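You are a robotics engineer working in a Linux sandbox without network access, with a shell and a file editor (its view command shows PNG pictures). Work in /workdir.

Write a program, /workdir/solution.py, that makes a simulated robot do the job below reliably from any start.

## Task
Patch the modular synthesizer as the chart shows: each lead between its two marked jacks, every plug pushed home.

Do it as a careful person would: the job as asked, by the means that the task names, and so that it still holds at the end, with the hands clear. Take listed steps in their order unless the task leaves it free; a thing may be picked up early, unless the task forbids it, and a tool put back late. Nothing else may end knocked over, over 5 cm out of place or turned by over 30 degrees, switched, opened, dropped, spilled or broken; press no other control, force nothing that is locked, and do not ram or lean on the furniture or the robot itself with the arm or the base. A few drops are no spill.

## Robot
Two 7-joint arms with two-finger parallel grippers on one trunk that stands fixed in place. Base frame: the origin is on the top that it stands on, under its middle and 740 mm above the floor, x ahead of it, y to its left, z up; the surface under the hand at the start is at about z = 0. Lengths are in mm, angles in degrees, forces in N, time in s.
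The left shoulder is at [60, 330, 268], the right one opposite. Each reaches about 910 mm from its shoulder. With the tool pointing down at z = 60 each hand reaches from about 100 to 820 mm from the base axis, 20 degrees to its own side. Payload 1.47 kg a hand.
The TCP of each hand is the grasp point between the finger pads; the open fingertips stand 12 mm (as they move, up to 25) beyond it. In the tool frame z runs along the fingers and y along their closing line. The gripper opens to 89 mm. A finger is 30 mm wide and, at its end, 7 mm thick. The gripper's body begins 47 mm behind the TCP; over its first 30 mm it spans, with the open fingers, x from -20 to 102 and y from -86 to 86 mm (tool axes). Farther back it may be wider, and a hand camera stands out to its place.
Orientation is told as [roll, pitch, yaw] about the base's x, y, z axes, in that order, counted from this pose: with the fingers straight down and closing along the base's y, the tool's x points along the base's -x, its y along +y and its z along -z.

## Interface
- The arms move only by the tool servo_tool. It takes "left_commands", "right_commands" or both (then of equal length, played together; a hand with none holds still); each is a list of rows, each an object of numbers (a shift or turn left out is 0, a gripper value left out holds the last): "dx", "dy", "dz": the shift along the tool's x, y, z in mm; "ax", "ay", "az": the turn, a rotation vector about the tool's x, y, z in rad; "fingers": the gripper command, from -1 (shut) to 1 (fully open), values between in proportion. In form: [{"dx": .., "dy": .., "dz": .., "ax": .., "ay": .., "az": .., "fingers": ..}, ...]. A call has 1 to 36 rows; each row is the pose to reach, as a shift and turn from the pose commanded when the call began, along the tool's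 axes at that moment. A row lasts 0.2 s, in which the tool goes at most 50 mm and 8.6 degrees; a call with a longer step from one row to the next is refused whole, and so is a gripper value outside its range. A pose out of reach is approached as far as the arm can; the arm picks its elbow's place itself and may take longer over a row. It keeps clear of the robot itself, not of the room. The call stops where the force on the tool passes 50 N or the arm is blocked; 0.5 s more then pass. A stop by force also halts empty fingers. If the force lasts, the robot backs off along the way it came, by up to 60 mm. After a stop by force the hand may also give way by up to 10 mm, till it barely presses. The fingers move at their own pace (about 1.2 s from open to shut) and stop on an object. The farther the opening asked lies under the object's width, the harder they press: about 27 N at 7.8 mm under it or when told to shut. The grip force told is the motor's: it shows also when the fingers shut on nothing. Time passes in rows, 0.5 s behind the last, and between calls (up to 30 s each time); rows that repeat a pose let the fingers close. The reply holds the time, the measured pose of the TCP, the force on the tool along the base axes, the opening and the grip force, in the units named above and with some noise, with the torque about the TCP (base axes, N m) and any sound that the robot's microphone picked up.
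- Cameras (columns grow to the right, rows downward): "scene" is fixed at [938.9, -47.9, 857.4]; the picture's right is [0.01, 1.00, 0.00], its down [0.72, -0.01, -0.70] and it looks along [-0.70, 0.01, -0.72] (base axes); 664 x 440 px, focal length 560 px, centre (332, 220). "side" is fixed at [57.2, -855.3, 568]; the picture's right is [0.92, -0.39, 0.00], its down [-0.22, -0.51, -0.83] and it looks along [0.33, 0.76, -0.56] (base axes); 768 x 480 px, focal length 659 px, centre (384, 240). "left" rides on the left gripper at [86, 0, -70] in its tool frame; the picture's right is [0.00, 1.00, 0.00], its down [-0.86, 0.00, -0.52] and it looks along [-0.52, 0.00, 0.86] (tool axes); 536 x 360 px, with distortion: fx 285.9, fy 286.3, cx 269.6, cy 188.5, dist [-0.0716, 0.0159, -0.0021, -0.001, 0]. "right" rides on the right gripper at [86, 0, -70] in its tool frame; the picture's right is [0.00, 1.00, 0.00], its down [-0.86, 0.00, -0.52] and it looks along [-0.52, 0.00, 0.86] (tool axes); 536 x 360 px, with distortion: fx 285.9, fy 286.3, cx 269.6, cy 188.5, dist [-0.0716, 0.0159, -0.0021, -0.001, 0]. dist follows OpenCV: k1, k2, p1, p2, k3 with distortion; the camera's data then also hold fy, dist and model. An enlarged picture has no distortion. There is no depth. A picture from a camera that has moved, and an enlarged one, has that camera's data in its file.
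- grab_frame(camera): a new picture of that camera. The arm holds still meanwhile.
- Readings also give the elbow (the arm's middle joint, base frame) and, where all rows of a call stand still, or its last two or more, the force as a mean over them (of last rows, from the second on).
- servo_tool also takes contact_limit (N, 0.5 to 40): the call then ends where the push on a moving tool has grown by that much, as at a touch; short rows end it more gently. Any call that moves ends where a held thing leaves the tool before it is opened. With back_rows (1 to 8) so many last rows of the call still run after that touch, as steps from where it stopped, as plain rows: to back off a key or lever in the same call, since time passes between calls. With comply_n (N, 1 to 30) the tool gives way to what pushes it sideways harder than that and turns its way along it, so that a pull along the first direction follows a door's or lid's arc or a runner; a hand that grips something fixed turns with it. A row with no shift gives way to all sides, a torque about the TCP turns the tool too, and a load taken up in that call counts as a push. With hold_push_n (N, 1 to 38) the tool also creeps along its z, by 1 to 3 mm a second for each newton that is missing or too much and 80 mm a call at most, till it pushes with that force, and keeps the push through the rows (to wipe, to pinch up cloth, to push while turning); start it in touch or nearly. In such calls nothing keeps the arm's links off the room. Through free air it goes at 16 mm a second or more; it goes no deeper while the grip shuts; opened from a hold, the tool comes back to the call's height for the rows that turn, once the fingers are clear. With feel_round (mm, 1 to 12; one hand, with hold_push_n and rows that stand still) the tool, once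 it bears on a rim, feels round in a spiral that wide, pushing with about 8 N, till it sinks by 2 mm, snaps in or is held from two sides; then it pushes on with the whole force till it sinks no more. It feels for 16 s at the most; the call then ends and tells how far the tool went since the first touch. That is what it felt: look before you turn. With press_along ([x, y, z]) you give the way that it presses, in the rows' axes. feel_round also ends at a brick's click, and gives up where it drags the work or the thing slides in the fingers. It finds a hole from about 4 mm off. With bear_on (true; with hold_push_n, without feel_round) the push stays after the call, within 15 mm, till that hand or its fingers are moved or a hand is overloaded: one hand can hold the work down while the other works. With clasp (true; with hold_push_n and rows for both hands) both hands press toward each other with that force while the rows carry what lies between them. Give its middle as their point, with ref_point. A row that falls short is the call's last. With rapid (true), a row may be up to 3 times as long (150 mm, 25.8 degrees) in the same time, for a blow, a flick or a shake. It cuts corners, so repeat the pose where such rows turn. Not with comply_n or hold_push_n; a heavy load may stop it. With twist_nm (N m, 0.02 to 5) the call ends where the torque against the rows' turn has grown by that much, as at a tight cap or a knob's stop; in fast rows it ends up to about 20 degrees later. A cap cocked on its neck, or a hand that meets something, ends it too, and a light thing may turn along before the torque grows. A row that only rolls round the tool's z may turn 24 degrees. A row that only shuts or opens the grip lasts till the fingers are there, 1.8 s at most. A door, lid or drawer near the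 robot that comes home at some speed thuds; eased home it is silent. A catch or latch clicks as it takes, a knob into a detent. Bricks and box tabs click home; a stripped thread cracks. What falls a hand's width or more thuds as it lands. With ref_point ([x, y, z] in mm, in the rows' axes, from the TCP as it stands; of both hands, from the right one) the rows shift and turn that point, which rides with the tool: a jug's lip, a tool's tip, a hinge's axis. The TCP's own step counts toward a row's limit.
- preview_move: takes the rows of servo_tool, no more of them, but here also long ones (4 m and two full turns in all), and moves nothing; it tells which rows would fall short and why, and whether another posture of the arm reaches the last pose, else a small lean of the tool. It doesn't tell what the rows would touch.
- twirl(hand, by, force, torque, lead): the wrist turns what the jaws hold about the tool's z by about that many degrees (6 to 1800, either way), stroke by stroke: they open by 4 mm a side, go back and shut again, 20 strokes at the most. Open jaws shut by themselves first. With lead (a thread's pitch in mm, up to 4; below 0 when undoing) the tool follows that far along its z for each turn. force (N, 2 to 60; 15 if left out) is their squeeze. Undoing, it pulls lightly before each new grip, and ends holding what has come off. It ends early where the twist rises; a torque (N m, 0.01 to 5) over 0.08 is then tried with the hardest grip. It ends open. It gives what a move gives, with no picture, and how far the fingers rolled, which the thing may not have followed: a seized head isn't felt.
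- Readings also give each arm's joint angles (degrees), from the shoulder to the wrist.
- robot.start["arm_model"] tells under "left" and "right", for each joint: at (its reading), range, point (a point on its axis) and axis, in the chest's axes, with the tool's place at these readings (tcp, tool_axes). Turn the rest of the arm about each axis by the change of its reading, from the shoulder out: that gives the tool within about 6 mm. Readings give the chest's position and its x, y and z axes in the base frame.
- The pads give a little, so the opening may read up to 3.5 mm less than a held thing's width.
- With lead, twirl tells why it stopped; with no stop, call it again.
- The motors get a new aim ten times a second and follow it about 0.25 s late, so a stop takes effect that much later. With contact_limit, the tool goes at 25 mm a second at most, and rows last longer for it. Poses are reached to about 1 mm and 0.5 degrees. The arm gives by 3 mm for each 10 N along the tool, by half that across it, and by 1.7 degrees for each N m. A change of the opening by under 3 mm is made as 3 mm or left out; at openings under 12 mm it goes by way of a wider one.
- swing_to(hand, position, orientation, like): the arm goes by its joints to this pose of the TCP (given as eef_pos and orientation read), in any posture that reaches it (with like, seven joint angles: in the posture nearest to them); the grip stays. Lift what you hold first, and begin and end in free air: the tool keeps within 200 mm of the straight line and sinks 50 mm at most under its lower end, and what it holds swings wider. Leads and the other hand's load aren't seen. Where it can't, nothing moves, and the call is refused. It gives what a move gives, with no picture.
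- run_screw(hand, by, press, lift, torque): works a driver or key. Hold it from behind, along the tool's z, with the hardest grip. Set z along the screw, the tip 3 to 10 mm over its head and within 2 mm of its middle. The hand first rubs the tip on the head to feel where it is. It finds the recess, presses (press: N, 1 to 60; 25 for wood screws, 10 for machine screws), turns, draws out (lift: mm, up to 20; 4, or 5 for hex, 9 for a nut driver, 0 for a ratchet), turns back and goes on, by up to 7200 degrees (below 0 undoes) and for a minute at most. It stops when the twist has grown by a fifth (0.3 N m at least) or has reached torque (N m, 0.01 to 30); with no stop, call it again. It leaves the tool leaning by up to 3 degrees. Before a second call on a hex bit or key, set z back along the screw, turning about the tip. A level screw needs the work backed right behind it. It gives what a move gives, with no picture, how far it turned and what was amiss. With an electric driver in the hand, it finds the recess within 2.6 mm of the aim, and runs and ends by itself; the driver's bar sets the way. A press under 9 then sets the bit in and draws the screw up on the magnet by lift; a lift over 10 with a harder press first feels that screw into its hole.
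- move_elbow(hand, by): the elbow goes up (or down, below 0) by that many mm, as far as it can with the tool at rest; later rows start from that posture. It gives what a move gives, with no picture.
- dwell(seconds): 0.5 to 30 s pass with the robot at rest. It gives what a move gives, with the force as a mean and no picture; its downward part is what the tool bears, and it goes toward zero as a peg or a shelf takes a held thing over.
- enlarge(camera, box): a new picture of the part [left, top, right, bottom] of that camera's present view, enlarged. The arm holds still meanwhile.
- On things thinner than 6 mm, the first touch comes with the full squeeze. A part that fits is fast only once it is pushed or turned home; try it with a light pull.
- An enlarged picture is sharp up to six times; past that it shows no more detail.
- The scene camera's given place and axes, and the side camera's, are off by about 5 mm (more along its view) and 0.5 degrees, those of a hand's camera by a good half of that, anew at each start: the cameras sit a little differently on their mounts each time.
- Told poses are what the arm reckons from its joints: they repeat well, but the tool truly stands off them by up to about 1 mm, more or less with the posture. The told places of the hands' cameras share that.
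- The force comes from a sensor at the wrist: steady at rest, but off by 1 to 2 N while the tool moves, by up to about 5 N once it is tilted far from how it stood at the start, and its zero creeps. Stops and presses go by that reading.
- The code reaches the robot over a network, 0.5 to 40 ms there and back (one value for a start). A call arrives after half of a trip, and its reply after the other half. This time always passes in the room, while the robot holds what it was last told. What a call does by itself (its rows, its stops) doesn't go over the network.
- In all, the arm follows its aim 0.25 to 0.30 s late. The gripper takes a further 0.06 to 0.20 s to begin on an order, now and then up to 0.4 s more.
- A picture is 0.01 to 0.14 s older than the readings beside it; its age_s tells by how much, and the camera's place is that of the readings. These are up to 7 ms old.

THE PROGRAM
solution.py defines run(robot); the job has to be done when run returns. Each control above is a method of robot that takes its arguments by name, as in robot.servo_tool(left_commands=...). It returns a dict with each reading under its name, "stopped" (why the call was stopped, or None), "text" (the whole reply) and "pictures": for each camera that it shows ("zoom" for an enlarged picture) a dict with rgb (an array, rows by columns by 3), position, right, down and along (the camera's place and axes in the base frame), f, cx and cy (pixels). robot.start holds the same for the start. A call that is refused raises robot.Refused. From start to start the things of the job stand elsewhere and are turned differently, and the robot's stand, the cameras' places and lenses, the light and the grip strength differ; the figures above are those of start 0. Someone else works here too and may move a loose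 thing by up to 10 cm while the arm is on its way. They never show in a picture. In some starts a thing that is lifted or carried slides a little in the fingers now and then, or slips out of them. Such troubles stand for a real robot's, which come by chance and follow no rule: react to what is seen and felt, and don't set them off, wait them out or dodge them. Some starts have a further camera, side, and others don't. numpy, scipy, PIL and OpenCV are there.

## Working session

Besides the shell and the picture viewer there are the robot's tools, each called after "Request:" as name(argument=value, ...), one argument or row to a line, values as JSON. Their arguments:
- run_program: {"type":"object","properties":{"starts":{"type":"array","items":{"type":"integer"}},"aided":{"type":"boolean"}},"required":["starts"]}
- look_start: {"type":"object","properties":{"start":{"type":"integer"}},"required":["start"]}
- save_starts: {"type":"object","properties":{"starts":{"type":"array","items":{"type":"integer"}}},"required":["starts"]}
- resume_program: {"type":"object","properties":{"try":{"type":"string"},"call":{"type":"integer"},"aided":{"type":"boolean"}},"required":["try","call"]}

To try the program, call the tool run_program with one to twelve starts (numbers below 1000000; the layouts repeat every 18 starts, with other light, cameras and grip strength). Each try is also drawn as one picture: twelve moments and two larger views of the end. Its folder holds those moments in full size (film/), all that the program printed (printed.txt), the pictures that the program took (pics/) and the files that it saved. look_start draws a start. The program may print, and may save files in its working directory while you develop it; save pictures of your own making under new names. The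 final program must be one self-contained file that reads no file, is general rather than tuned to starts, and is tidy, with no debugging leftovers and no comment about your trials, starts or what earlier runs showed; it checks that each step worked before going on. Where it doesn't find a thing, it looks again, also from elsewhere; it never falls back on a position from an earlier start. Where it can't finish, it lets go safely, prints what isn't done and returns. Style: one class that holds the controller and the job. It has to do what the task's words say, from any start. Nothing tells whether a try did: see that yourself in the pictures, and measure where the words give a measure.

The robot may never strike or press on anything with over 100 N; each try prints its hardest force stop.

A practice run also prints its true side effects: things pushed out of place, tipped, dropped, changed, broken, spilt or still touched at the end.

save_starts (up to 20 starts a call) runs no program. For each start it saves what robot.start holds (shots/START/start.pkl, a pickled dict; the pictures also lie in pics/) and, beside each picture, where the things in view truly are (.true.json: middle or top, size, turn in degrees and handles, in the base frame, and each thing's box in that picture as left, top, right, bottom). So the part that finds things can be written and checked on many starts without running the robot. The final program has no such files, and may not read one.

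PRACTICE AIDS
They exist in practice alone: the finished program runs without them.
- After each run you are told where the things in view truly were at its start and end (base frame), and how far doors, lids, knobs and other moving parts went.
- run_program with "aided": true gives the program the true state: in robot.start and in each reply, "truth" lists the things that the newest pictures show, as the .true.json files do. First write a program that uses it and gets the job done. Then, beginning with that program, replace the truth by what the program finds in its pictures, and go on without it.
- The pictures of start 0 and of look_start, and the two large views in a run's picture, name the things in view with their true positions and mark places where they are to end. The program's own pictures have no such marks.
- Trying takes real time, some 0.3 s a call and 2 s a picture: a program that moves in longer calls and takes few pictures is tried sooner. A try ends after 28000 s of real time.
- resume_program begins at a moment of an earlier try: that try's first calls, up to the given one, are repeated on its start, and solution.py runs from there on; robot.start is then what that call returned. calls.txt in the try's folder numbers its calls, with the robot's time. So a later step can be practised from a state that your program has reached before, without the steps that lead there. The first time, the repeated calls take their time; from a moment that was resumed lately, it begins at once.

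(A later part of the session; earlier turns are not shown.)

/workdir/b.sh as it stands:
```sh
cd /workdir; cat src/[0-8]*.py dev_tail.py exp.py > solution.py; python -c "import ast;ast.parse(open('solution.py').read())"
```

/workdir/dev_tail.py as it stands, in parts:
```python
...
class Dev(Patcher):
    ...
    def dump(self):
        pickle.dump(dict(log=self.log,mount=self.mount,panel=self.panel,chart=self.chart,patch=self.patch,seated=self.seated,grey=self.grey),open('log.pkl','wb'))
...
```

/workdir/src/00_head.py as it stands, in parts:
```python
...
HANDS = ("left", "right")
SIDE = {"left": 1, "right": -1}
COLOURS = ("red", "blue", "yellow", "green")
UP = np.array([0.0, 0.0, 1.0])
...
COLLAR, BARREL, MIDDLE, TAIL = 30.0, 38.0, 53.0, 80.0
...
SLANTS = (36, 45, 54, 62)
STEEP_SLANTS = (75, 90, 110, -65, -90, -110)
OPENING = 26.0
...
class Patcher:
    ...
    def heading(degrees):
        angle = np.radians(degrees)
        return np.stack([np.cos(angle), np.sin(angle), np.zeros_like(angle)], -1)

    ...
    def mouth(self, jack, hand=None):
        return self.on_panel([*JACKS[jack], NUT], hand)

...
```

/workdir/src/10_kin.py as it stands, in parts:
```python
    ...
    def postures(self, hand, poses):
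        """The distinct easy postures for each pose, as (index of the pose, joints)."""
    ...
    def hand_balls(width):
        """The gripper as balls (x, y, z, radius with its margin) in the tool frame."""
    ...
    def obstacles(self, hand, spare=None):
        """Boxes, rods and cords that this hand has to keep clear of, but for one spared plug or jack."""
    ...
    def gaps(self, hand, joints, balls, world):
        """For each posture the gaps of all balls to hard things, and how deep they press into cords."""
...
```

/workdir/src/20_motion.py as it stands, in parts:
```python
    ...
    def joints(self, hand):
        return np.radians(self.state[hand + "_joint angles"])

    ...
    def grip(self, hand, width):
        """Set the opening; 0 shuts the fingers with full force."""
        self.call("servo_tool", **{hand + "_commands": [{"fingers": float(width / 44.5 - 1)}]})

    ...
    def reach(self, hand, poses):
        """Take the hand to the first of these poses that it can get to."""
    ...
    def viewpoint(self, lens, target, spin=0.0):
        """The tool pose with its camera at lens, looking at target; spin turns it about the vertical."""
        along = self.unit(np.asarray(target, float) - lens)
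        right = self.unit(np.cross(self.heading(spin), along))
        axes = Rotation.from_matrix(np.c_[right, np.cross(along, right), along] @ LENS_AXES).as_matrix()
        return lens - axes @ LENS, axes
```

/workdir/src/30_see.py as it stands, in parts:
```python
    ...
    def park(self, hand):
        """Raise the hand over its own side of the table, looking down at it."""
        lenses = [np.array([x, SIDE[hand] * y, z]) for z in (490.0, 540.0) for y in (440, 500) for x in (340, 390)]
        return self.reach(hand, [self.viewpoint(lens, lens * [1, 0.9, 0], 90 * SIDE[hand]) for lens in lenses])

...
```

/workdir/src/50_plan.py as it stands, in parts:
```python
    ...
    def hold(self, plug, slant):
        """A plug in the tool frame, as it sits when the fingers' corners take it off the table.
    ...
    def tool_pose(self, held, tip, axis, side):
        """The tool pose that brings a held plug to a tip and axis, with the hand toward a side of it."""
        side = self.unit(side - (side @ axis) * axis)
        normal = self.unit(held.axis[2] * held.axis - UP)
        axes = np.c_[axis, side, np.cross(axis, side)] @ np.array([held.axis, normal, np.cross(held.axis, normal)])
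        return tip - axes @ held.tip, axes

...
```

```bash
cd /workdir && echo START3; cut -c1-220 runs/011_start3/trace.txt | sed -n 1,130p | grep -v -e PRESS -e ENTER -e SEAT -e REFUSED
```

```text
START3
[c18 18s p7] cal right True [-0.5  3.5 -6.3  0.1 -0.4  0.1] [350.5 -90.2  53.1   0.2] [528.5 -11.6   1.9]
[c34 37s p13] cal left True [ 1.3 -1.  -1.2 -0.   0.  -0.1] [350.6 -89.6  52.2   0. ] [528.5 -11.6   1.9]
[c47 51s p19] SURVEY left r(308 161 7) az198 el0 s0.99; r(292 208 7) az197 el0 s0.78; b(212 291 7) az157 el0 s0.97; b(231 334 7) az157 el0 s0.96; y(241 -430 7) az167 el0 s0.63; g(162 -345 7) az177 el0 s1.00; g(162 -394 7
[c47 51s p19] PLAN b(231 334 7) az157 el0 s0.96 -> LFO SINE slant 45 side [0.  0.1 1. ] J(63 13 -55 136 2 81 157) cost 3.3 burden (24 0 0 0)
[c50 62s p20]  inspect b(231 335 7) az157 el0 s0.77
[c52 65s p21]  inspect b(231 335 8) az157 el-0 s0.79
[c53 67s p21]   touch take take (295 311 30) (0 -0 1)
[c57 72s p22]  measure True [32.3  1.7 64. ] slant 46.0 s0.75 w 15.6 F (0 -0 -0)
[c60 78s p23]  measure True [32.6  0.5 64.3] slant 46.1 s0.76 w 16.1 F (0 -0 -1)
[c60 78s p23] CARRY 264 (62 18 -1 109 -24 93 -27) snag 0
[c91 109s p31] SURVEY left r(294 208 7) az198 el0 s0.99; r(306 165 7) az192 el0 s0.99; b(124 382 7) az125 el0 s0.98; y(241 -431 7) az169 el0 s0.64; g(161 -345 7) az176 el0 s0.99; g(163 -394 7) az178 el0 s0.86
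[c91 109s p31] PLAN b(124 382 7) az125 el0 s0.98 -> FILTER CUTOFF slant 45 side [0.1 0.1 1. ] J(21 -20 8 166 -12 78 157) cost -15.5 burden (0 0 0 0)
[c98 126s p31]   travel failed (171 333 96) (21 -20 8 166 -12 78 157) at (175 328 98) (13 -22 16 165 -9 77 149)
[c98 126s p31] !! approach failed b(124 382 7) az125 el0 s0.98
[c111 142s p37] SURVEY left r(293 209 7) az196 el0 s0.99; r(305 165 7) az192 el0 s0.98; b(125 381 7) az125 el0 s0.97; g(161 -347 7) az178 el0 s0.99; g(161 -390 7) az175 el0 s0.89
[c111 142s p37] PLAN b(125 381 7) az125 el0 s0.97 -> FILTER CUTOFF slant 54 side [0.1 0.1 1. ] J(32 -32 -8 170 -16 77 157) cost -11.4 burden (0 0 0 0)
[c118 158s p37]   travel failed (171 334 96) (32 -32 -8 170 -16 77 157) at (174 327 99) (24 -33 1 170 -11 76 147)
[c118 158s p37] !! approach failed b(125 381 7) az125 el0 s0.97
[c131 174s p43] SURVEY left r(306 164 7) az193 el0 s0.99; r(294 209 7) az197 el0 s0.99; b(125 381 7) az125 el0 s0.97; g(161 -346 7) az178 el0 s1.00; g(166 -395 7) az179 el0 s0.85
[c131 174s p43] PLAN b(125 381 7) az125 el0 s0.97 -> FILTER CUTOFF slant 36 side [0.1 0.1 1. ] J(5 -9 27 160 -12 80 160) cost -7.8 burden (0 0 0 0)
[c137 189s p44]  inspect b(127 382 7) az124 el-1 s0.84
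[c139 193s p44] !! take failed b(127 382 7) az124 el-1 s1.00
[c152 208s p50] SURVEY left r(294 208 7) az197 el0 s0.99; r(306 164 7) az192 el0 s0.99; b(125 381 7) az125 el0 s0.98; g(161 -345 7) az177 el0 s0.99; g(165 -394 7) az178 el0 s0.79
[c152 208s p50] PLAN b(125 381 7) az125 el0 s0.98 -> FILTER CUTOFF slant 45 side [0.1 0.1 1. ] J(21 -20 8 165 -12 78 157) cost -3.5 burden (0 0 0 0)
[c159 225s p50]   travel failed (172 333 96) (21 -20 8 165 -12 78 157) at (175 329 97) (12 -21 17 165 -9 77 151)
[c159 225s p50] !! approach failed b(125 381 7) az125 el0 s0.98
[c162 228s p51] CHECK left ['LFO SINE 0.0']
[c177 248s p57] SURVEY right y(233 -479 8) az168 el0 s0.99; g(158 -394 8) az177 el0 s0.99; g(162 -346 8) az177 el0 s0.98
[c177 248s p57] PLAN g(158 -394 8) az177 el0 s0.99 -> AMP LEVEL slant 54 side [-0.  -0.1  1. ] J(-53 -14 34 154 1 74 157) cost 4.1 burden (0 0 0 0)
[c181 260s p58]  inspect g(159 -393 8) az176 el-0 s0.81
[c183 262s p59]  inspect g(159 -393 8) az177 el-1 s0.83
[c185 264s p60]  inspect g(159 -393 9) az177 el-0 s0.82
[c188 269s p61]  measure True [39.6 -1.2 56.3] slant 54.7 s0.75 w 15.6 F (-0 -1 -1)
[c192 276s p62]  measure True [39.2  0.6 55.6] slant 54.8 s0.82 w 15.6 F (-1 -1 -1)
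[c192 276s p62] CARRY 312 (-8 7 -2 129 30 92 26) snag 0
[c224 309s p70] SURVEY right y(233 -478 8) az168 el0 s0.98; g(158 -336 8) az193 el0 s0.98
[c224 309s p70] PLAN g(158 -336 8) az193 el0 s0.98 -> ENV OUT slant 62 side [-0.   0.1  1. ] J(52 -32 -40 163 -23 75 -157) cost -15.4 burden (0 0 0 0)
[c228 317s p71]  inspect g(158 -336 8) az193 el-0 s0.77
[c230 320s p72]  inspect g(158 -336 8) az193 el0 s0.80
[c231 322s p72]   touch take take (218 -319 31) (-1 -1 0)
[c235 327s p73]  measure True [44.4  0.9 50. ] slant 62.2 s0.75 w 16.1 F (-0 -0 -0)
[c239 333s p74]  measure True [43.9  0.2 49.5] slant 62.7 s0.81 w 15.6 F (0 -0 -0)
[c239 333s p74] CARRY 144 (70 -7 3 152 -59 78 -35) snag 0
[c270 365s p82] SURVEY right y(233 -481 8) az170 el0 s0.98; y(243 -433 8) az169 el0 s0.98
[c270 365s p82] PLAN y(233 -481 8) az170 el0 s0.98 -> AMP IN slant 45 side [-0.  -0.1  1. ] J(-5 17 -25 124 -3 84 157) cost 6.1 burden (0 0 0 0)
[c274 376s p83]  inspect y(233 -480 9) az169 el0 s0.84
[c276 379s p84]  inspect y(233 -480 8) az169 el-0 s0.89
[c277 381s p84]   touch take take (298 -496 30) (-1 -1 0)
[c281 386s p85]  measure True [31.  -0.8 62.9] slant 44.9 s0.78 w 15.6 F (-1 -0 -1)
[c285 394s p86]  measure True [30.3 -0.1 63.7] slant 45.0 s0.80 w 16.1 F (-0 -0 -0)
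[c285 394s p86] CARRY 120 (58 -19 5 153 -36 77 -39) snag 0
[c316 425s p94] SURVEY right y(186 -469 8) az266 el0 s0.98
[c316 425s p94] PLAN y(186 -469 8) az266 el0 s0.98 -> FILTER OUT slant 36 side [ 0.1 -0.   1. ] J(63 -27 -33 173 -47 85 158) cost -9.9 burden (0 0 0 0)
[c320 436s p95]  inspect y(184 -469 9) az266 el-0 s0.83
[c322 441s p95] !! take failed y(184 -469 9) az266 el-0 s1.00
[c336 458s p101] SURVEY right y(184 -467 8) az266 el0 s0.98
[c336 458s p101] PLAN y(184 -467 8) az266 el0 s0.98 -> FILTER OUT slant 36 side [ 0.1 -0.   1. ] J(60 -26 -30 173 -45 84 158) cost -3.9 burden (0 0 0 0)
[c340 468s p102]  inspect y(184 -469 9) az266 el-0 s0.84
[c342 474s p102] !! take failed y(184 -469 9) az266 el-0 s1.00
[c356 490s p108] SURVEY right y(186 -468 8) az267 el0 s0.99
[c356 490s p108] PLAN y(186 -468 8) az267 el0 s0.99 -> FILTER OUT slant 36 side [ 0.1 -0.   1. ] J(65 -28 -34 174 -47 86 159) cost 2.2 burden (0 0 0 0)
[c360 502s p109]  inspect y(184 -469 9) az266 el-0 s0.84
[c362 507s p109] !! take failed y(184 -469 9) az266 el-0 s1.00
[c376 524s p115] SURVEY right y(184 -468 8) az266 el0 s0.98
[c376 524s p115] PLAN y(184 -468 8) az266 el0 s0.98 -> None slant 110 side [ 0.1 -0.   1. ] J(-58 -37 13 170 19 67 36) cost 6.9 burden (0 0 0 0)
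[c379 531s p116]  inspect y(184 -469 7) az266 el-1 s0.84
[c381 534s p117]  inspect y(184 -469 7) az266 el-0 s0.82
[c382 536s p117]   touch take take (190 -424 31) (-1 0 0)
[c386 541s p118]  measure True [50.8  1.2  5.9] slant 110.0 s0.59 w 16.1 F (-0 0 -0)
[c386 541s p118] !! lay yellow
[c388 543s p119]  inspect None
[c389 543s p120]  measure True [40.7 -1.3  6.5] slant 123.3 s0.59 w 16.1 F (-0 0 -0)
[c391 545s p121]  inspect None
[c392 545s p122]  measure True [50.7  1.8  6.4] slant 110.4 s0.63 w 16.1 F (-0 0 -0)
[c394 547s p123]  measure True [50.   1.4  6.6] slant 110.0 s0.62 w 16.1 F (-0 0 -0)
[c394 547s p123] CARRY 0 (-20 -10 -7 154 18 51 34) snag 0
[c396 552s p123]   touch shift let_go (330 -414 31) (-1 0 0)
[c413 571s p129] SURVEY right y(364 -446 8) az316 el0 s0.99
[c413 571s p129] PLAN y(364 -446 8) az316 el0 s0.99 -> FILTER OUT slant 62 side [0.1 0.1 1. ] J(42 -52 -49 174 -79 62 97) cost -2.5 burden (0 0 154 0)
[c417 583s p130]  inspect y(363 -447 8) az316 el-1 s0.82
[c419 586s p131]  inspect y(363 -446 8) az316 el-0 s0.82
[c421 588s p132]  inspect y(363 -447 8) az316 el-0 s0.80
[c424 592s p133]  measure True [44.7 -0.9 49.2] slant 63.1 s0.76 w 16.1 F (0 0 -0)
[c428 598s p134]  measure True [45.2 -1.3 48.9] slant 63.7 s0.84 w 16.1 F (0 1 0)
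[c428 598s p134] CARRY 144 (78 2 6 141 -51 85 -30) snag 0
[c460 632s p142] SURVEY right 
[c460 632s p142] PLAN None burden (0 0 160 0)
[c463 639s p143] CHECK right ['AMP LEVEL 0.0', 'ENV OUT 0.0', 'AMP IN 0.0', 'FILTER OUT -0.5']
[c484 665s p152] SURVEY left r(294 209 7) az196 el0 s0.99; r(306 165 7) az192 el0 s0.99; b(126 381 7) az124 el0 s0.96
[c484 665s p152] PLAN b(126 381 7) az124 el0 s0.96 -> FILTER CUTOFF slant 54 side [0.1 0.1 1. ] J(32 -32 -8 170 -16 77 157) cost 0.6 burden (0 0 0 0)
[c491 682s p152]   travel failed (171 334 96) (32 -32 -8 170 -16 77 157) at (175 330 99) (17 -32 9 170 -9 75 147)
[c491 682s p152] !! approach failed b(126 381 7) az124 el0 s0.96
[c510 704s p161] SURVEY left r(294 207 7) az198 el0 s0.98; r(307 163 7) az193 el0 s0.98; b(125 381 7) az125 el0 s0.96
[c510 704s p161] PLAN b(125 381 7) az125 el0 s0.96 -> FILTER CUTOFF slant 36 side [0.1 0.1 1. ] J(5 -9 27 160 -12 80 160) cost 4.2 burden (0 0 0 0)
[c517 722s p161]   travel failed (173 331 94) (5 -9 27 160 -12 80 160) at (176 328 95) (9 -9 23 160 -12 80 158)
[c517 722s p161] !! approach failed b(125 381 7) az125 el0 s0.96
[c537 747s p170] SURVEY left r(293 208 7) az196 el0 s0.99; r(306 166 7) az191 el0 s0.98; b(125 381 7) az125 el0 s0.96
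[c537 747s p170] PLAN r(293 208 7) az196 el0 s0.99 -> OSC RAMP slant 45 side [ 0.  -0.1  1. ] J(4 19 6 121 13 84 -156) cost 4.8 burden (0 0 0 0)
[c540 755s p171]  inspect r(293 208 7) az197 el1 s0.82
[c542 757s p172]  inspect r(293 208 7) az197 el1 s0.82
[c543 759s p172]   touch take take (358 225 30) (1 1 0)
[c547 764s p173]  measure True [29.5 -0.2 63.6] slant 44.1 s0.82 w 15.6 F (0 1 -1)
[c551 770s p174]  measure True [30.9 -0.  64. ] slant 45.7 s0.82 w 15.6 F (0 0 -1)
[c551 770s p174] CARRY 216 (67 5 6 128 -45 71 -48) snag 0
```

```bash
cd /workdir && ls runs/011_start0; sed -n 92,100p runs/011_start0/calls.txt | cut -c1-400; grep -c . runs/011_start0/calls.txt; grep -h "text" runs/011_*/trace.txt | cut -c1-250 | sort | uniq -c | sort -rn | head; echo START11;  cut -c1-220 runs/011_start11/trace.txt | sed -n 1,130p | grep -v -e PRESS  -e SEAT -e REFUSED | sed -n 12,110p
```

```text
calls.txt
film
film.png
log.pkl
pics
printed.txt
solution.py
trace.txt
92 111.6 s swing_to
93 114.3 s swing_to
94 117.0 s servo_tool
95 119.7 s servo_tool
96 122.0 s servo_tool
97 125.1 s swing_to
98 128.1 s swing_to
99 128.1 s grab_frame
100 131.1 s swing_to
774
START11
[c92 106s p31] SURVEY left r(156 264 6) az154 el0 s0.99; r(138 218 6) az160 el0 s0.99; b(108 369 6) az159 el0 s0.97; g(151 -158 6) az214 el0 s0.99; g(123 -117 6) az212 el0 s0.99
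[c92 106s p31] PLAN b(108 369 6) az159 el0 s0.97 -> FILTER CUTOFF slant 54 side [0.  0.1 1. ] J(-13 -27 15 167 -2 75 156) cost -14.7 burden (0 0 0 0)
[c99 123s p32]  inspect b(110 371 3) az157 el-6 s0.86
[c101 126s p32] !! take failed b(110 371 3) az157 el-6 s1.00
[c115 142s p38] SURVEY left r(138 217 6) az161 el0 s0.99; r(156 265 6) az153 el0 s0.99; b(109 370 6) az158 el0 s0.98; g(151 -157 6) az213 el0 s0.99; g(123 -118 6) az212 el0 s0.99
[c115 142s p38] PLAN b(109 370 6) az158 el0 s0.98 -> FILTER CUTOFF slant 45 side [0.  0.1 1. ] J(-25 -17 30 161 -2 78 157) cost -10.3 burden (0 0 0 0)
[c122 159s p39]  inspect b(110 371 3) az157 el-6 s0.87
[c124 163s p39] !! take failed b(110 371 3) az157 el-6 s1.00
[c138 179s p45] SURVEY left r(138 219 6) az159 el0 s0.99; r(157 266 6) az153 el0 s0.99; b(108 369 6) az159 el0 s0.97; g(152 -158 6) az214 el0 s0.99; g(125 -118 6) az214 el0 s0.99
[c138 179s p45] PLAN b(108 369 6) az159 el0 s0.97 -> FILTER CUTOFF slant 36 side [0.  0.1 1. ] J(-4 -3 10 155 -8 82 166) cost -6.2 burden (0 0 0 0)
[c142 191s p46]  inspect b(109 371 3) az157 el-6 s0.88
[c144 195s p46] !! take failed b(109 371 3) az157 el-6 s1.00
[c158 212s p52] SURVEY left r(138 217 6) az161 el0 s1.00; r(157 265 6) az153 el0 s0.99; b(109 369 6) az158 el0 s0.97; g(125 -118 6) az213 el0 s0.98; g(151 -158 6) az213 el0 s0.98
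[c158 212s p52] PLAN b(109 369 6) az158 el0 s0.97 -> FILTER CUTOFF slant 54 side [0.  0.1 1. ] J(-12 -27 14 167 -2 75 156) cost -2.7 burden (0 0 0 0)
[c165 228s p53]  inspect b(110 371 3) az157 el-6 s0.86
[c167 232s p53] !! take failed b(110 371 3) az157 el-6 s1.00
[c170 235s p54] CHECK left ['LFO SINE 1.0']
[c185 252s p60] SURVEY right r(135 219 8) az160 el0 s1.00; r(153 266 8) az153 el0 s1.00; b(346 304 80) az82 el9 s0.66; y(227 -384 8) az190 el0 s0.98; y(218 -338 8) az191 el0 s0.98; g(122 -117 8) az213 el0 s0.99; g(147 -1
[c185 252s p60] PLAN g(122 -117 8) az213 el0 s0.99 -> AMP LEVEL slant 54 side [-0.1  0.1  1. ] J(49 5 9 135 10 75 -157) cost 2.4 burden (0 0 0 0)
[c188 262s p61]  inspect g(122 -118 9) az213 el0 s0.80
[c190 265s p62]  inspect g(122 -118 8) az213 el0 s0.80
[c191 267s p62]   touch take take (175 -81 31) (1 -1 0)
[c195 272s p63]  measure True [39.   1.2 56.9] slant 54.9 s0.82 w 16.0 F (1 -1 -1)
[c199 278s p64]  measure True [38.8  0.6 55.6] slant 54.9 s0.84 w 16.0 F (-1 1 0)
[c199 278s p64] CARRY 144 (52 -2 22 141 -53 75 -40) snag 3
[c203 283s p65] ENTER True tries 1
[c231 310s p72] SURVEY right r(154 267 8) az152 el0 s0.99; r(134 218 8) az160 el0 s0.98; b(346 304 83) az82 el13 s0.68; y(227 -385 8) az192 el0 s0.98; y(218 -338 8) az192 el0 s0.97; g(172 -149 8) az229 el0 s0.99
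[c231 310s p72] PLAN g(172 -149 8) az229 el0 s0.99 -> ENV OUT slant 62 side [-0.1  0.1  1. ] J(39 -1 20 141 -1 69 -167) cost -14.2 burden (0 0 0 0)
[c234 320s p73]  inspect g(173 -150 9) az229 el-0 s0.76
[c236 323s p74]  inspect g(172 -150 9) az229 el0 s0.80
[c237 325s p74]   touch take take (211 -102 31) (1 -1 0)
[c241 330s p75]  measure True [44.1  2.  48.9] slant 62.5 s0.79 w 16.0 F (0 -1 -1)
[c245 336s p76]  measure True [44.3  1.1 48.2] slant 62.2 s0.84 w 16.0 F (-2 1 0)
[c245 336s p76] CARRY 156 (77 10 4 132 -62 78 -39) snag 0
[c249 341s p77] ENTER True tries 1
[c276 367s p84] SURVEY right r(154 267 8) az152 el0 s0.99; r(136 218 8) az160 el0 s0.99; b(547 290 8) az94 el0 s0.65; y(227 -385 8) az192 el0 s0.98; y(218 -338 8) az191 el0 s0.97
[c276 367s p84] PLAN y(227 -385 8) az192 el0 s0.98 -> AMP IN slant 45 side [ 0.  -0.1  1. ] J(44 12 -50 136 -1 81 157) cost 7.2 burden (0 0 0 0)
[c279 378s p85]  inspect y(228 -385 9) az191 el-0 s0.88
[c281 381s p86]  inspect y(228 -385 9) az191 el-0 s0.88
[c283 383s p87]  inspect y(229 -385 9) az191 el-0 s0.85
[c286 387s p88]  measure True [31.7 -0.3 63.5] slant 45.8 s0.82 w 16.0 F (2 -2 -1)
[c292 402s p89]  measure True [31.6  0.4 62.1] slant 45.9 s0.86 w 16.0 F (-1 1 0)
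[c292 402s p89] CARRY 168 (71 -19 6 155 -55 58 -54) snag 0
[c296 407s p90] ENTER True tries 1
[c327 439s p97] SURVEY right r(154 267 8) az152 el0 s0.99; r(135 218 8) az160 el0 s0.99; b(348 304 85) az81 el15 s0.68; y(177 -378 8) az244 el0 s0.96
[c327 439s p97] PLAN y(177 -378 8) az244 el0 s0.96 -> FILTER OUT slant 54 side [ 0.1 -0.1  1. ] J(27 -23 -1 164 -18 72 151) cost -13.7 burden (0 0 0 0)
[c330 450s p98]  inspect y(177 -376 4) az243 el-7 s0.81
[c330 450s p98] PLAN y(177 -376 4) az243 el-7 s1.00 -> FILTER OUT slant 45 side [ 0.1 -0.2  1. ] J(28 -23 -2 164 -19 74 151) cost -14.0 burden (0 0 0 0)
[c332 451s p99]  inspect y(178 -376 4) az243 el-9 s0.81
[c334 454s p100]  inspect y(178 -376 4) az243 el-9 s0.87
[c336 456s p101]  inspect y(178 -376 4) az243 el-10 s0.88
[c339 460s p102]  measure True [31.9  0.7 62.2] slant 45.2 s0.84 w 15.6 F (0 -1 -1)
[c343 467s p103]  measure True [32.  -0.3 62.1] slant 45.8 s0.84 w 15.6 F (-1 0 0)
[c343 467s p103] CARRY 120 (76 27 1 97 -30 93 -34) snag 0
[c346 468s p104] ENTER False tries 0
[c346 468s p104] !! enter failed FILTER OUT
[c347 470s p104] !! lay yellow
[c351 477s p105]  measure True [31.   0.4 62.2] slant 45.8 s0.83 w 15.6 F (-0 0 0)
[c351 477s p105] CARRY 0 (38 -7 1 158 -47 60 149) snag 0
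[c353 481s p105]   touch shift let_go (322 -284 30) (-0 0 1)
[c370 502s p111] SURVEY right r(135 217 8) az161 el0 s0.99; r(153 265 8) az153 el0 s0.99; b(345 303 88) az82 el17 s0.68; y(351 -349 8) az285 el0 s0.96
[c370 502s p111] PLAN y(351 -349 8) az285 el0 s0.96 -> FILTER OUT slant 54 side [0. 0. 1.] J(31 -15 1 160 -42 56 138) cost -14.3 burden (0 0 0 0)
[c373 512s p112]  inspect y(350 -348 4) az284 el-7 s0.83
[c373 512s p112] PLAN y(350 -348 4) az284 el-7 s1.00 -> FILTER OUT slant 45 side [ 0.  -0.1  1. ] J(32 -15 0 159 -44 58 139) cost -14.5 burden (0 0 0 0)
[c375 514s p113]  inspect y(350 -348 3) az284 el-8 s0.84
[c377 516s p114]  inspect y(350 -348 4) az284 el-9 s0.86
[c379 518s p115]  inspect y(350 -348 4) az284 el-10 s0.86
[c382 523s p116]  measure True [31.7 -0.  63. ] slant 45.1 s0.82 w 15.2 F (-0 0 0)
[c389 534s p117]  measure True [32.5  0.  63.1] slant 45.6 s0.83 w 15.6 F (-1 0 1)
[c389 534s p117] CARRY 144 (69 14 13 115 -43 80 -38) snag 0
[c392 535s p118] ENTER False tries 0
[c392 535s p118] !! enter failed FILTER OUT
[c393 537s p118] !! lay yellow
[c397 544s p119]  measure True [31.7  0.2 63. ] slant 45.5 s0.81 w 15.2 F (-0 -0 0)
[c397 544s p119] CARRY 0 (35 -7 5 158 -46 60 149) snag 0
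[c399 548s p119]   touch shift let_go (323 -283 30) (-0 0 1)
[c416 569s p125] SURVEY right r(135 218 8) az160 el0 s1.00; r(154 266 8) az152 el0 s0.99; b(549 291 8) az91 el0 s0.66; y(341 -350 8) az285 el0 s0.95
[c416 569s p125] PLAN y(341 -350 8) az285 el0 s0.95 -> FILTER OUT slant 54 side [0. 0. 1.] J(32 -17 1 161 -42 56 138) cost -11.2 burden (0 0 0 0)
[c419 579s p126]  inspect y(340 -350 4) az284 el-7 s0.84
[c419 579s p126] PLAN y(340 -350 4) az284 el-7 s1.00 -> FILTER OUT slant 54 side [ 0.  -0.1  1. ] J(25 -23 0 164 -37 51 128) cost -11.3 burden (0 0 0 0)
[c421 581s p127]  inspect y(340 -350 3) az284 el-9 s0.87
[c423 584s p128]  inspect y(340 -350 4) az284 el-10 s0.86
[c425 586s p129]  inspect y(340 -350 3) az284 el-10 s0.87
[c428 590s p130]  measure True [39.4 -0.1 55.8] slant 54.0 s0.80 w 15.2 F (-0 -0 -0)
[c435 599s p130]   travel failed (273 66 164) (84 20 -0 112 -45 85 -40) at (286 50 178) (70 15 12 115 -45 83 -27)
[c436 599s p131]  measure True [39.9 -0.  55.8] slant 53.9 s0.83 w 15.6 F (-1 1 1)
[c439 602s p131]   travel failed (274 67 165) (84 20 -0 112 -45 85 -41) at (286 50 178) (70 15 12 115 -45 83 -27)
[c440 602s p132]  measure True [40.1  0.1 55.5] slant 54.0 s0.83 w 15.6 F (-1 1 1)
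[c446 607s p132]   travel failed (274 66 165) (84 20 -0 112 -45 85 -41) at (324 64 171) (76 20 1 110 -46 82 -38)
[c447 607s p133]  measure True [39.9  0.  55.4] slant 54.3 s0.84 w 15.6 F (-1 1 1)
[c452 610s p133]   travel failed (274 67 164) (84 20 -0 112 -45 85 -41) at (338 76 164) (75 23 1 107 -49 82 -40)
[c453 610s p134]  measure True [40.2 -0.  55.3] slant 54.6 s0.84 w 15.6 F (-1 1 1)
[c453 610s p134] CARRY None (75 23 1 107 -49 82 -40) snag 0
[c454 610s p134] !! carry failed
[c455 613s p134] !! lay yellow
[c459 620s p135]  measure True [39.2 -0.  55.4] slant 54.1 s0.80 w 15.2 F (-0 0 1)
[c459 620s p135] CARRY 0 (44 -16 3 163 -34 58 147) snag 0
[c461 624s p135]   touch shift let_go (272 -245 30) (-0 0 1)
[c478 644s p141] SURVEY right r(135 217 8) az161 el0 s0.99; r(153 267 8) az152 el0 s0.99; b(546 291 8) az94 el0 s0.65; y(296 -330 8) az282 el0 s0.96
```

```bash
cd /workdir && echo START14;  cut -c1-220 runs/011_start14/trace.txt | grep -v -e PRESS  -e SEAT -e ENTER -e inspect -e touch -e measure; echo START8; grep -e PRESS -e SEAT -e CHECK runs/011_start8/trace.txt | cut -c1-250
```

```text
START14
[c18 18s p7] cal right True [ 0.8  1.9 -2.7 -0.  -0.3  0.2] [299.5 -40.3  54.2   0.2] [437.5 -54.7  -1.3]
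[c34 36s p13] cal left True [ 1.3 -1.3 -2.1  0.1  0.2 -0.2] [300.8 -39.7  53.6   0.1] [437.5 -54.7  -1.3]
[c47 51s p19] SURVEY left r(48 207 9) az190 el0 s0.98; r(57 160 9) az191 el0 s0.98; b(180 274 9) az193 el0 s0.95; b(191 224 9) az196 el0 s0.93; g(176 -300 9) az175 el0 s0.99; g(186 -337 9) az170 el0 s0.97
[c47 51s p19] PLAN b(180 274 9) az193 el0 s0.95 -> LFO SINE slant 54 side [ 0.  -0.1  1. ] J(32 -10 -25 152 3 73 -158) cost 2.8 burden (25 0 0 0)
[c61 74s p23] CARRY 216 (73 -10 7 150 -48 78 -38) snag 0
[c94 109s p31] SURVEY left r(48 206 9) az191 el0 s0.98; r(57 160 9) az191 el0 s0.98; b(194 228 9) az162 el0 s0.94; g(176 -299 9) az173 el0 s1.00; g(186 -337 9) az170 el0 s0.97
[c94 109s p31] PLAN r(48 206 9) az191 el0 s0.98 -> OSC RAMP slant 45 side [ 0.  -0.1  1. ] J(28 -22 -1 167 22 77 -153) cost 13.3 burden (128 0 0 0)
[c108 132s p35] CARRY 228 (60 1 15 132 -37 78 -40) snag 0
[c140 167s p43] SURVEY left r(123 190 9) az174 el0 s0.97; b(195 228 9) az158 el0 s0.77; g(175 -300 9) az174 el0 s0.99; g(185 -336 9) az169 el0 s0.97
[c140 167s p43] PLAN r(123 190 9) az174 el0 s0.97 -> None slant 75 side [-0.  -0.1  1. ] J(44 -30 4 166 8 60 -143) cost -2.6 burden (3 0 0 0)
[c151 185s p47] !! lay red
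[c155 190s p48] CARRY 0 (58 -33 -42 166 -23 58 -157) snag 0
[c174 212s p54] SURVEY left r(195 281 9) az153 el0 s0.99; b(250 239 -8) az156 el-26 s0.67; y(431 151 121) az129 el58 s0.62; g(176 -301 9) az176 el0 s1.00; g(186 -337 9) az170 el0 s0.97
[c174 212s p54] PLAN r(195 281 9) az153 el0 s0.99 -> FILTER IN slant 62 side [0. 0. 1.] J(88 -34 -65 154 -27 76 -157) cost -7.9 burden (0 14 0 0)
[c177 219s p55] PLAN r(197 280 3) az152 el-8 s1.00 -> FILTER IN slant 62 side [-0.2 -0.   1. ] J(63 -32 -34 163 -22 68 -157) cost -9.2 burden (0 14 0 0)
[c190 236s p60] CARRY 156 (80 -25 8 168 -91 50 -42) snag 0
[c224 274s p68] SURVEY left b(325 242 14) az104 el-31 s0.93; g(176 -299 9) az174 el0 s1.00; g(185 -339 9) az173 el0 s0.97
[c224 274s p68] PLAN b(325 242 14) az104 el-31 s0.93 -> FILTER CUTOFF slant 45 side [-0.1  0.5  0.9] J(30 -20 -2 154 -14 56 141) cost -17.8 burden (0 0 0 0)
[c238 299s p73] CARRY 240 (74 21 2 104 -30 91 -33) snag 0
[c274 335s p81] SURVEY left g(175 -300 9) az175 el0 s1.00; g(186 -336 9) az170 el0 s0.97
[c274 335s p81] PLAN None burden (0 0 0 0)
[c277 341s p82] CHECK left ['LFO SINE 0.0', 'OSC RAMP 0.0', 'FILTER IN 0.0', 'FILTER CUTOFF -8.0']
[c292 360s p88] SURVEY right y(113 -465 9) az184 el0 s0.98; g(173 -299 9) az173 el0 s0.99; g(184 -336 9) az169 el0 s0.99
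[c292 360s p88] PLAN g(184 -336 9) az169 el0 s0.99 -> AMP LEVEL slant 62 side [0.  0.1 1. ] J(33 -22 -35 157 -12 70 -157) cost 4.4 burden (0 0 0 0)
[c306 383s p92] CARRY 144 (75 -16 7 160 -51 81 -34) snag 0
[c338 417s p100] SURVEY right y(113 -464 9) az183 el0 s0.99; y(113 -426 9) az186 el0 s0.98; g(183 -293 9) az194 el0 s0.95
[c338 417s p100] PLAN y(113 -464 9) az183 el0 s0.99 -> AMP IN slant 45 side [ 0.  -0.1  1. ] J(-18 -6 -10 152 -18 77 157) cost 5.9 burden (0 0 0 0)
[c353 446s p105] CARRY 108 (63 -8 7 141 -25 86 -27) snag 0
[c386 482s p113] SURVEY right g(182 -285 9) az190 el0 s0.88
[c386 482s p113] PLAN None burden (0 0 0 0)
[c389 490s p114] CHECK right ['AMP LEVEL -1.0', 'AMP IN -1.0']
[c410 517s p123] SURVEY left 
[c410 517s p123] PLAN None burden (0 0 0 0)
[c413 526s p124] CHECK left ['LFO SINE 0.0', 'OSC RAMP 0.0', 'FILTER IN 0.0', 'FILTER CUTOFF -8.0']
[c434 553s p133] SURVEY right y(138 -449 9) az267 el0 s0.98; g(182 -288 9) az192 el0 s0.81
[c434 553s p133] PLAN None burden (0 0 0 0)
[c437 564s p134] CHECK right ['AMP LEVEL -0.5', 'AMP IN -0.5']
[c459 589s p143] SURVEY left g(281 -170 164) az128 el80 s0.62
[c459 589s p143] PLAN None burden (0 0 0 0)
[c461 594s p144] CHECK left ['LFO SINE 0.0', 'OSC RAMP 0.0', 'FILTER IN 0.0', 'FILTER CUTOFF -8.0']
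[c482 618s p152]   REFUSED swing_to it found no way there; nothing moved
[c487 627s p153] SURVEY right y(138 -449 9) az267 el0 s0.97; g(182 -288 9) az193 el0 s0.87
[c487 627s p153] PLAN None burden (0 0 0 0)
[c489 636s p154] CHECK right ['AMP LEVEL -1.0', 'AMP IN -1.0']
START8
[c72 85s p24] PRESS True 8.7/0 15.4/4 17.2/7 18.5/12 19.7/17 24.1/11 26.7/11 ['heard: snap'] 29.9/13
[c76 90s p25] SEAT True ['LFO SINE 0.0']
[c121 147s p37] PRESS True 9.3/1 13.1/7 16.9/7 17.1/14 17.9/19 18.9/23 20.1/26 20.2/29 24.9/18 28.0/17 ['heard: snap'] 30.1/20
[c125 153s p38] SEAT True ['FILTER CUTOFF 0.0']
[c168 205s p49] PRESS True 9.5/0 12.0/9 16.3/6 18.2/11 19.1/16 19.9/21 20.4/25 24.9/16 27.8/16 ['heard: snap'] 30.7/16
[c172 211s p50] SEAT True ['OSC RAMP 0.0']
[c224 275s p64] PRESS True 8.6/1 11.8/11 15.6/14 15.7/24 19.1/20 19.7/24 23.9/17 27.3/16 ['heard: snap'] 29.7/16
[c228 280s p65] SEAT True ['FILTER IN -6.5']
[c245 300s p72] CHECK left ['LFO SINE -0.5', 'FILTER CUTOFF -1.0', 'OSC RAMP -0.5', 'FILTER IN -1.5']
[c288 358s p84] PRESS True 9.3/-1 14.1/3 16.9/3 19.0/5 20.1/10 21.4/14 25.4/12 28.3/12 ['heard: snap'] 31.4/12
[c292 364s p85] SEAT True ['AMP LEVEL -1.0']
[c337 419s p98] PRESS True 9.7/-0 12.6/7 17.0/5 18.3/11 18.8/15 20.2/18 21.1/22 26.4/15 29.2/15 ['heard: snap'] 31.7/16
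[c341 425s p99] SEAT True ['ENV OUT -1.5']
[c388 481s p112] PRESS True 8.8/-1 15.2/2 18.2/2 19.8/6 21.3/12 24.0/11 26.5/11 29.2/11 ['heard: snap'] 31.2/15
[c392 487s p113] SEAT True ['AMP IN -1.5']
[c446 552s p126] PRESS True 8.9/0 13.6/5 16.8/5 18.7/8 19.9/12 20.8/16 23.7/15 26.3/15 29.2/16 ['heard: snap'] 31.0/18
[c450 557s p127] SEAT True ['FILTER OUT -0.5']
[c457 573s p128] CHECK right ['AMP LEVEL -0.5', 'ENV OUT 3.0', 'AMP IN 0.0', 'FILTER OUT 0.0']
```

```bash
cd /workdir && cp exp.py exp_job.py && cat > exp.py <<'EOF'
def preview(d,hand,place,axes):
    origin,frame=d.aim[hand]
    row=dict(zip(("dx","dy","dz","ax","ay","az"),np.r_[(place-origin)@frame,Rotation.from_matrix(frame.T@axes).as_rotvec()].tolist()))
    t=time.time()
    try: r=d.robot.preview_move(**{hand+'_commands':[row]})
    except d.robot.Refused as e: return 'REFUSED '+str(e),0
    return r,time.time()-t
def run(robot):
    d=Dev(robot)
    for h in HANDS: d.grip(h,OPENING)
    d.park('right')
    d.panel['left']=np.array([300,-40,52.5,0.])
    plug=Record(colour='blue',tip=np.array([140,386,8.]),axis=d.heading(102),score=1)
    d.patch={c:[] for c in COLOURS}
    for slant,dx in ((45,0),(45,10),(45,20),(90,0),(110,0),(45,200),(45,900)):
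        place,axes=d.tool_pose(d.hold(plug,slant),plug.tip+[dx,0,0],plug.axis,UP)
        r,t=preview(d,'left',place,axes)
        print(slant,dx,'%.1fs'%t,{k:v for k,v in r.items() if k!='pictures'} if isinstance(r,dict) else r)
    for az in (180,200,230):
        place,axes=d.tool_pose(d.hold(plug,54),d.mouth('FILTER IN')+45*UP,-UP,d.heading(az))
        r,t=preview(d,'left',place,axes)
        print(az,'%.1fs'%t,r['text'] if isinstance(r,dict) else r)
EOF
sh b.sh
```

```text
(no output)
```

Request:
run_program(
  starts=[0],
)

```text
start 0: the program ran to its end; ended at 6 s after 13 calls; force stops 0; side effects: none; picture: runs/012_start0/film.png
truly, at the start (base frame, mm): red patch lead middle [240.0, 235.0, 4.0]; red patch plug middle [104.0, 198.0, 8.0], turned -65.0 degrees; red patch plug middle [124.0, 154.0, 8.0], turned -65.0 degrees; blue patch lead middle [389.0, 327.0, 4.0]; blue patch plug middle [266.0, 396.0, 8.0], turned -110.0 degrees; blue patch plug middle [250.0, 351.0, 8.0], turned -110.0 degrees; yellow patch lead middle [447.0, -439.0, 4.0]; yellow patch plug middle [320.0, -377.0, 8.0], turned -106.0 degrees; yellow patch plug middle [307.0, -423.0, 8.0], turned -106.0 degrees; green patch lead middle [305.0, -319.0, 4.0]; green patch plug middle [170.0, -276.0, 8.0], turned -98.0 degrees; green patch plug middle [163.0, -324.0, 8.0], turned -98.0 degrees; modular rate knob middle [362.0, 128.0, 62.0], turned to 135.0 degrees (shut 0.0, open 270.0); modular pitch knob middle [362.0, 64.0, 62.0], turned to 135.0 degrees (shut 0.0, open 270.0); modular volume knob middle [362.0, -188.0, 62.0], turned to 135.0 degrees (shut 0.0, open 270.0); modular tone knob middle [362.0, -20.0, 62.0], turned to 135.0 degrees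 (shut 0.0, open 270.0)
truly, at the end (base frame, mm): red patch lead middle [240.0, 235.0, 4.0]; red patch plug middle [104.0, 198.0, 8.0], turned -65.0 degrees; red patch plug middle [124.0, 154.0, 8.0], turned -65.0 degrees; blue patch lead middle [389.0, 327.0, 4.0]; blue patch plug middle [266.0, 396.0, 8.0], turned -110.0 degrees; blue patch plug middle [250.0, 351.0, 8.0], turned -110.0 degrees; yellow patch lead middle [447.0, -439.0, 4.0]; yellow patch plug middle [320.0, -377.0, 8.0], turned -106.0 degrees; yellow patch plug middle [307.0, -423.0, 8.0], turned -106.0 degrees; green patch lead middle [305.0, -319.0, 4.0]; green patch plug middle [170.0, -276.0, 8.0], turned -98.0 degrees; green patch plug middle [163.0, -324.0, 8.0], turned -98.0 degrees; modular rate knob middle [362.0, 128.0, 62.0], turned to 135.0 degrees (shut 0.0, open 270.0); modular pitch knob middle [362.0, 64.0, 62.0], turned to 135.0 degrees (shut 0.0, open 270.0); modular tone knob middle [362.0, -20.0, 62.0], turned to 135.0 degrees (shut 0.0, open 270.0); patch chart middle [571.0, -15.0, 133.0], turned -85.0 degrees
truly, parts that move: modular rate knob turns from 0 (shut) to 270 (open) degrees: 135 at the start, 135 to 135 on the way, 135 at the end; modular pitch knob turns from 0 (shut) to 270 (open) degrees: 135 at the start, 135 to 135 on the way, 135 at the end; modular volume knob turns from 0 (shut) to 270 (open) degrees: 135 at the start, 135 to 135 on the way, 135 at the end; modular tone knob turns from 0 (shut) to 270 (open) degrees: 135 at the start, 135 to 135 on the way, 135 at the end
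t pose from here)"}
45 10 0.3s {'stopped': None, 'text': "left hand would fall short: row 1 (row 1: the arm would meet the robot's body; short by 20.0 mm and 4.0 degrees; no clear posture reaches the last pose from here)", 'left hand would fall short': "row 1 (row 1: the arm would meet the robot's body; short by 20.0 mm and 4.0 degrees; no clear posture reaches the last pose from here)"}
45 20 0.3s {'stopped': None, 'text': "left hand would fall short: row 1 (row 1: the arm would meet the robot's body; short by 8.0 mm and 2.0 degrees; no clear posture reaches the last pose from here; it does with the tool turned by [-2.0, 10.0, 11.0] degrees about the base axes)", 'left hand would fall short': "row 1 (row 1: the arm would meet the robot's body; short by 8.0 mm and 2.0 degrees; no clear posture reaches the last pose from here; it does with the tool turned by [-2.0, 10.0, 11.0] degrees about the base axes)"}
90 0 0.3s {'stopped': None, 'text': 'left hand would fall short: row 1 (row 1: joint 4, 7 at its end (1 is at the shoulder); short by 95.0 mm and 18.0 degrees; no clear posture reaches the last pose from here)', 'left hand would fall short': 'row 1 (row 1: joint 4, 7 at its end (1 is at the shoulder); short by 95.0 mm and 18.0 degrees; no clear posture reaches the last pose from here)'}
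110 0 0.2s {'stopped': None, 'text': 'left hand would fall short: row 1 (row 1: joint 2, 4, 7 at its end (1 is at the shoulder); short by 144.0 mm and 27.0 degrees; no clear posture reaches the last pose from here)', 'left hand would fall short': 'row 1 (row 1: joint 2, 4, 7 at its end (1 is at the shoulder); short by 144.0 mm and 27.0 degrees; no clear posture reaches the last pose from here)'}
45 200 0.1s {'stopped': None, 'text': 'every row is in reach', 'every row is in reach': ''}
45 900 0.3s {'stopped': None, 'text': 'left hand would fall short: row 1 (row 1: joint 7 at its end (1 is at the shoulder); short by 445.0 mm and 52.0 degrees; no clear posture reaches the last pose from here)', 'left hand would fall short': 'row 1 (row 1: joint 7 at its end (1 is at the shoulder); short by 445.0 mm and 52.0 degrees; no clear posture reaches the last pose from here)'}
180 0.0s every row is in reach
200 0.0s every row is in reach
230 0.2s left hand would fall short: row 1 (row 1: the arm would meet the other arm; short by 8.0 mm and 2.0 degrees; no clear posture reaches the last pose from here; it does with the tool turned by [-6.0, -7.0, -12.0] degrees about the base axes)
```

```bash
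cd /workdir && cat > exp.py <<'EOF'
def preview(d,hand,poses):
    origin,frame=d.aim[hand]
    rows=[dict(zip(("dx","dy","dz","ax","ay","az"),np.r_[(place-origin)@frame,Rotation.from_matrix(frame.T@axes).as_rotvec()].tolist())) for place,axes in poses]
    try: r=d.robot.preview_move(**{hand+'_commands':rows})
    except d.robot.Refused as e: return 'REFUSED '+str(e)
    return r['text']
def run(robot):
    d=Dev(robot)
    for h in HANDS: d.grip(h,OPENING)
    seed=int(abs(robot.start['left_eef_pos'][0])*10)
    rng=np.random.default_rng(seed)
    out=[]
    d.patch={c:[] for c in COLOURS}
    for hand in HANDS:
        other=HANDS[hand=='left']; s=SIDE[hand]
        d.panel={}
        d.park(other)
        d.reach(hand,[d.viewpoint(np.array([330,s*300,420.]),np.array([330,s*280,0.]),s*60)])
        world=d.obstacles(hand); balls=d.hand_balls(OPENING)
        n=0
        while n<330:
            if n%3<2:
                a=rng.uniform(-130,130); r=rng.uniform(70,190)
                mid=np.array([60,s*330,8.])+r*d.heading(a)
                ax=d.heading(rng.uniform(0,360)); plug=Record(colour='blue',tip=mid+MIDDLE*ax,axis=ax,score=1)
                slant=rng.choice(SLANTS+STEEP_SLANTS); side=UP+rng.uniform(-.6,.6)*np.cross(ax,UP)
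                pose=d.tool_pose(d.hold(plug,slant),plug.tip,ax,side)
                pose=(pose[0]+UP*rng.choice([0,0,68]),pose[1])
            else:
                plug=Record(colour='blue',tip=np.zeros(3),axis=UP,score=1)
                tip=np.array([rng.uniform(240,340),rng.uniform(-140,140),rng.choice([24,99])])
                pose=d.tool_pose(d.hold(plug,rng.choice(SLANTS)),tip,-UP,d.heading(rng.uniform(100,260)))
            _,J=d.postures(hand,[pose])
            if not len(J): continue
            g=d.gaps(hand,J,balls,world)[0][:,len(balls)-43:]
            g=d.gaps(hand,J,balls,Record(**{**vars(world),'floor':-500}))[0].min(1)
            if not -25<g.max()<35: continue
            n+=1
            out.append(dict(hand=hand,pose=pose,J=J,gap=g,text=preview(d,hand,[pose]),other=d.joints(other),kind=(n-1)%3==2))
    pickle.dump(dict(out=out,start={k:v for k,v in robot.start.items() if k not in('pictures',)}),open('prev.pkl','wb'))
EOF
sh b.sh
```

```text
(no output)
```

Request:
run_program(
  starts=[0,1],
  aided=true,
)

```text
start 0: the program ran to its end; ended at 28 s after 666 calls; force stops 0; side effects: none; picture: runs/013_start0/film.png
truly, at the start (base frame, mm): red patch lead middle [240.0, 235.0, 4.0]; red patch plug middle [104.0, 198.0, 8.0], turned -65.0 degrees; red patch plug middle [124.0, 154.0, 8.0], turned -65.0 degrees; blue patch lead middle [389.0, 327.0, 4.0]; blue patch plug middle [266.0, 396.0, 8.0], turned -110.0 degrees; blue patch plug middle [250.0, 351.0, 8.0], turned -110.0 degrees; yellow patch lead middle [447.0, -439.0, 4.0]; yellow patch plug middle [320.0, -377.0, 8.0], turned -106.0 degrees; yellow patch plug middle [307.0, -423.0, 8.0], turned -106.0 degrees; green patch lead middle [305.0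, -319.0, 4.0]; green patch plug middle [170.0, -276.0, 8.0], turned -98.0 degrees; green patch plug middle [163.0, -324.0, 8.0], turned -98.0 degrees; modular rate knob middle [362.0, 128.0, 62.0], turned to 135.0 degrees (shut 0.0, open 270.0); modular pitch knob middle [362.0, 64.0, 62.0], turned to 135.0 degrees (shut 0.0, open 270.0); modular volume knob middle [362.0, -188.0, 62.0], turned to 135.0 degrees (shut 0.0, open 270.0); modular tone knob middle [362.0, -20.0, 62.0], turned to 135.0 degrees (shut 0.0, open 270.0)
truly, at the end (base frame, mm): red patch lead middle [240.0, 235.0, 4.0]; red patch plug middle [104.0, 198.0, 8.0], turned -65.0 degrees; red patch plug middle [124.0, 154.0, 8.0], turned -65.0 degrees; blue patch lead middle [389.0, 327.0, 4.0]; blue patch plug middle [266.0, 396.0, 8.0], turned -110.0 degrees; blue patch plug middle [250.0, 351.0, 8.0], turned -110.0 degrees; yellow patch lead middle [447.0, -439.0, 4.0]; yellow patch plug middle [320.0, -377.0, 8.0], turned -106.0 degrees; yellow patch plug middle [307.0, -423.0, 8.0], turned -106.0 degrees; green patch lead middle [305.0, -319.0, 4.0]; green patch plug middle [170.0, -276.0, 8.0], turned -98.0 degrees; green patch plug middle [163.0, -324.0, 8.0], turned -98.0 degrees; modular volume knob middle [362.0, -188.0, 62.0], turned to 135.0 degrees (shut 0.0, open 270.0); modular decay knob middle [362.0, -104.0, 62.0], turned to 135.0 degrees (shut 0.0, open 270.0); modular tone knob middle [362.0, -20.0, 62.0], turned to 135.0 degrees (shut 0.0, open 270.0); patch chart middle [571.0, -15.0, 133.0], turned -85.0 degrees
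truly, parts that move: modular rate knob turns from 0 (shut) to 270 (open) degrees: 135 at the start, 135 to 135 on the way, 135 at the end; modular pitch knob turns from 0 (shut) to 270 (open) degrees: 135 at the start, 135 to 135 on the way, 135 at the end; modular volume knob turns from 0 (shut) to 270 (open) degrees: 135 at the start, 135 to 135 on the way, 135 at the end; modular tone knob turns from 0 (shut) to 270 (open) degrees: 135 at the start, 135 to 135 on the way, 135 at the end; modular decay knob turns from 0 (shut) to 270 (open) degrees: 135 at the start, 135 to 135 on the way, 135 at the end

start 1: the program ran to its end; ended at 38 s after 667 calls; force stops 0; side effects: none; picture: runs/013_start1/film.png
truly, at the start (base frame, mm): red patch lead middle [298.0, 259.0, 4.0]; red patch plug middle [161.0, 283.0, 8.0], turned -94.0 degrees; red patch plug middle [157.0, 235.0, 8.0], turned -94.0 degrees; blue patch lead middle [514.0, 434.0, 4.0]; blue patch plug middle [375.0, 409.0, 8.0], turned -70.0 degrees; blue patch plug middle [391.0, 364.0, 8.0], turned -70.0 degrees; yellow patch lead middle [304.0, -383.0, 4.0]; yellow patch plug middle [179.0, -317.0, 8.0], turned -108.0 degrees; yellow patch plug middle [164.0, -363.0, 8.0], turned -108.0 degrees; green patch lead middle [276.0, -226.0, 4.0]; green patch plug middle [137.0, -197.0, 8.0], turned -75.0 degrees; green patch plug middle [149.0, -243.0, 8.0], turned -75.0 degrees; modular rate knob middle [412.0, 178.0, 62.0], turned to 135.0 degrees (shut 0.0, open 270.0); modular pitch knob middle [412.0, 114.0, 62.0], turned to 135.0 degrees (shut 0.0, open 270.0); modular tone knob middle [412.0, 30.0, 62.0], turned to 135.0 degrees (shut 0.0, open 270.0); modular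 volume knob middle [412.0, -138.0, 62.0], turned to 135.0 degrees (shut 0.0, open 270.0)
truly, at the end (base frame, mm): red patch lead middle [298.0, 259.0, 4.0]; red patch plug middle [161.0, 283.0, 8.0], turned -94.0 degrees; red patch plug middle [157.0, 235.0, 8.0], turned -94.0 degrees; blue patch lead middle [514.0, 434.0, 4.0]; blue patch plug middle [375.0, 409.0, 8.0], turned -70.0 degrees; blue patch plug middle [391.0, 364.0, 8.0], turned -70.0 degrees; yellow patch lead middle [304.0, -383.0, 4.0]; yellow patch plug middle [179.0, -317.0, 8.0], turned -108.0 degrees; yellow patch plug middle [164.0, -363.0, 8.0], turned -108.0 degrees; green patch lead middle [276.0, -226.0, 4.0]; green patch plug middle [137.0, -197.0, 8.0], turned -75.0 degrees; green patch plug middle [149.0, -243.0, 8.0], turned -75.0 degrees; modular volume knob middle [412.0, -138.0, 62.0], turned to 135.0 degrees (shut 0.0, open 270.0); modular decay knob middle [412.0, -54.0, 62.0], turned to 135.0 degrees (shut 0.0, open 270.0); modular rate knob middle [412.0, 178.0, 62.0], turned to 135.0 degrees (shut 0.0, open 270.0); modular tone knob middle [412.0, 30.0, 62.0], turned to 135.0 degrees (shut 0.0, open 270.0)
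truly, parts that move: modular rate knob turns from 0 (shut) to 270 (open) degrees: 135 at the start, 135 to 135 on the way, 135 at the end; modular pitch knob turns from 0 (shut) to 270 (open) degrees: 135 at the start, 135 to 135 on the way, 135 at the end; modular tone knob turns from 0 (shut) to 270 (open) degrees: 135 at the start, 135 to 135 on the way, 135 at the end; modular volume knob turns from 0 (shut) to 270 (open) degrees: 135 at the start, 135 to 135 on the way, 135 at the end; modular decay knob turns from 0 (shut) to 270 (open) degrees: 135 at the start, 135 to 135 on the way, 135 at the end
```

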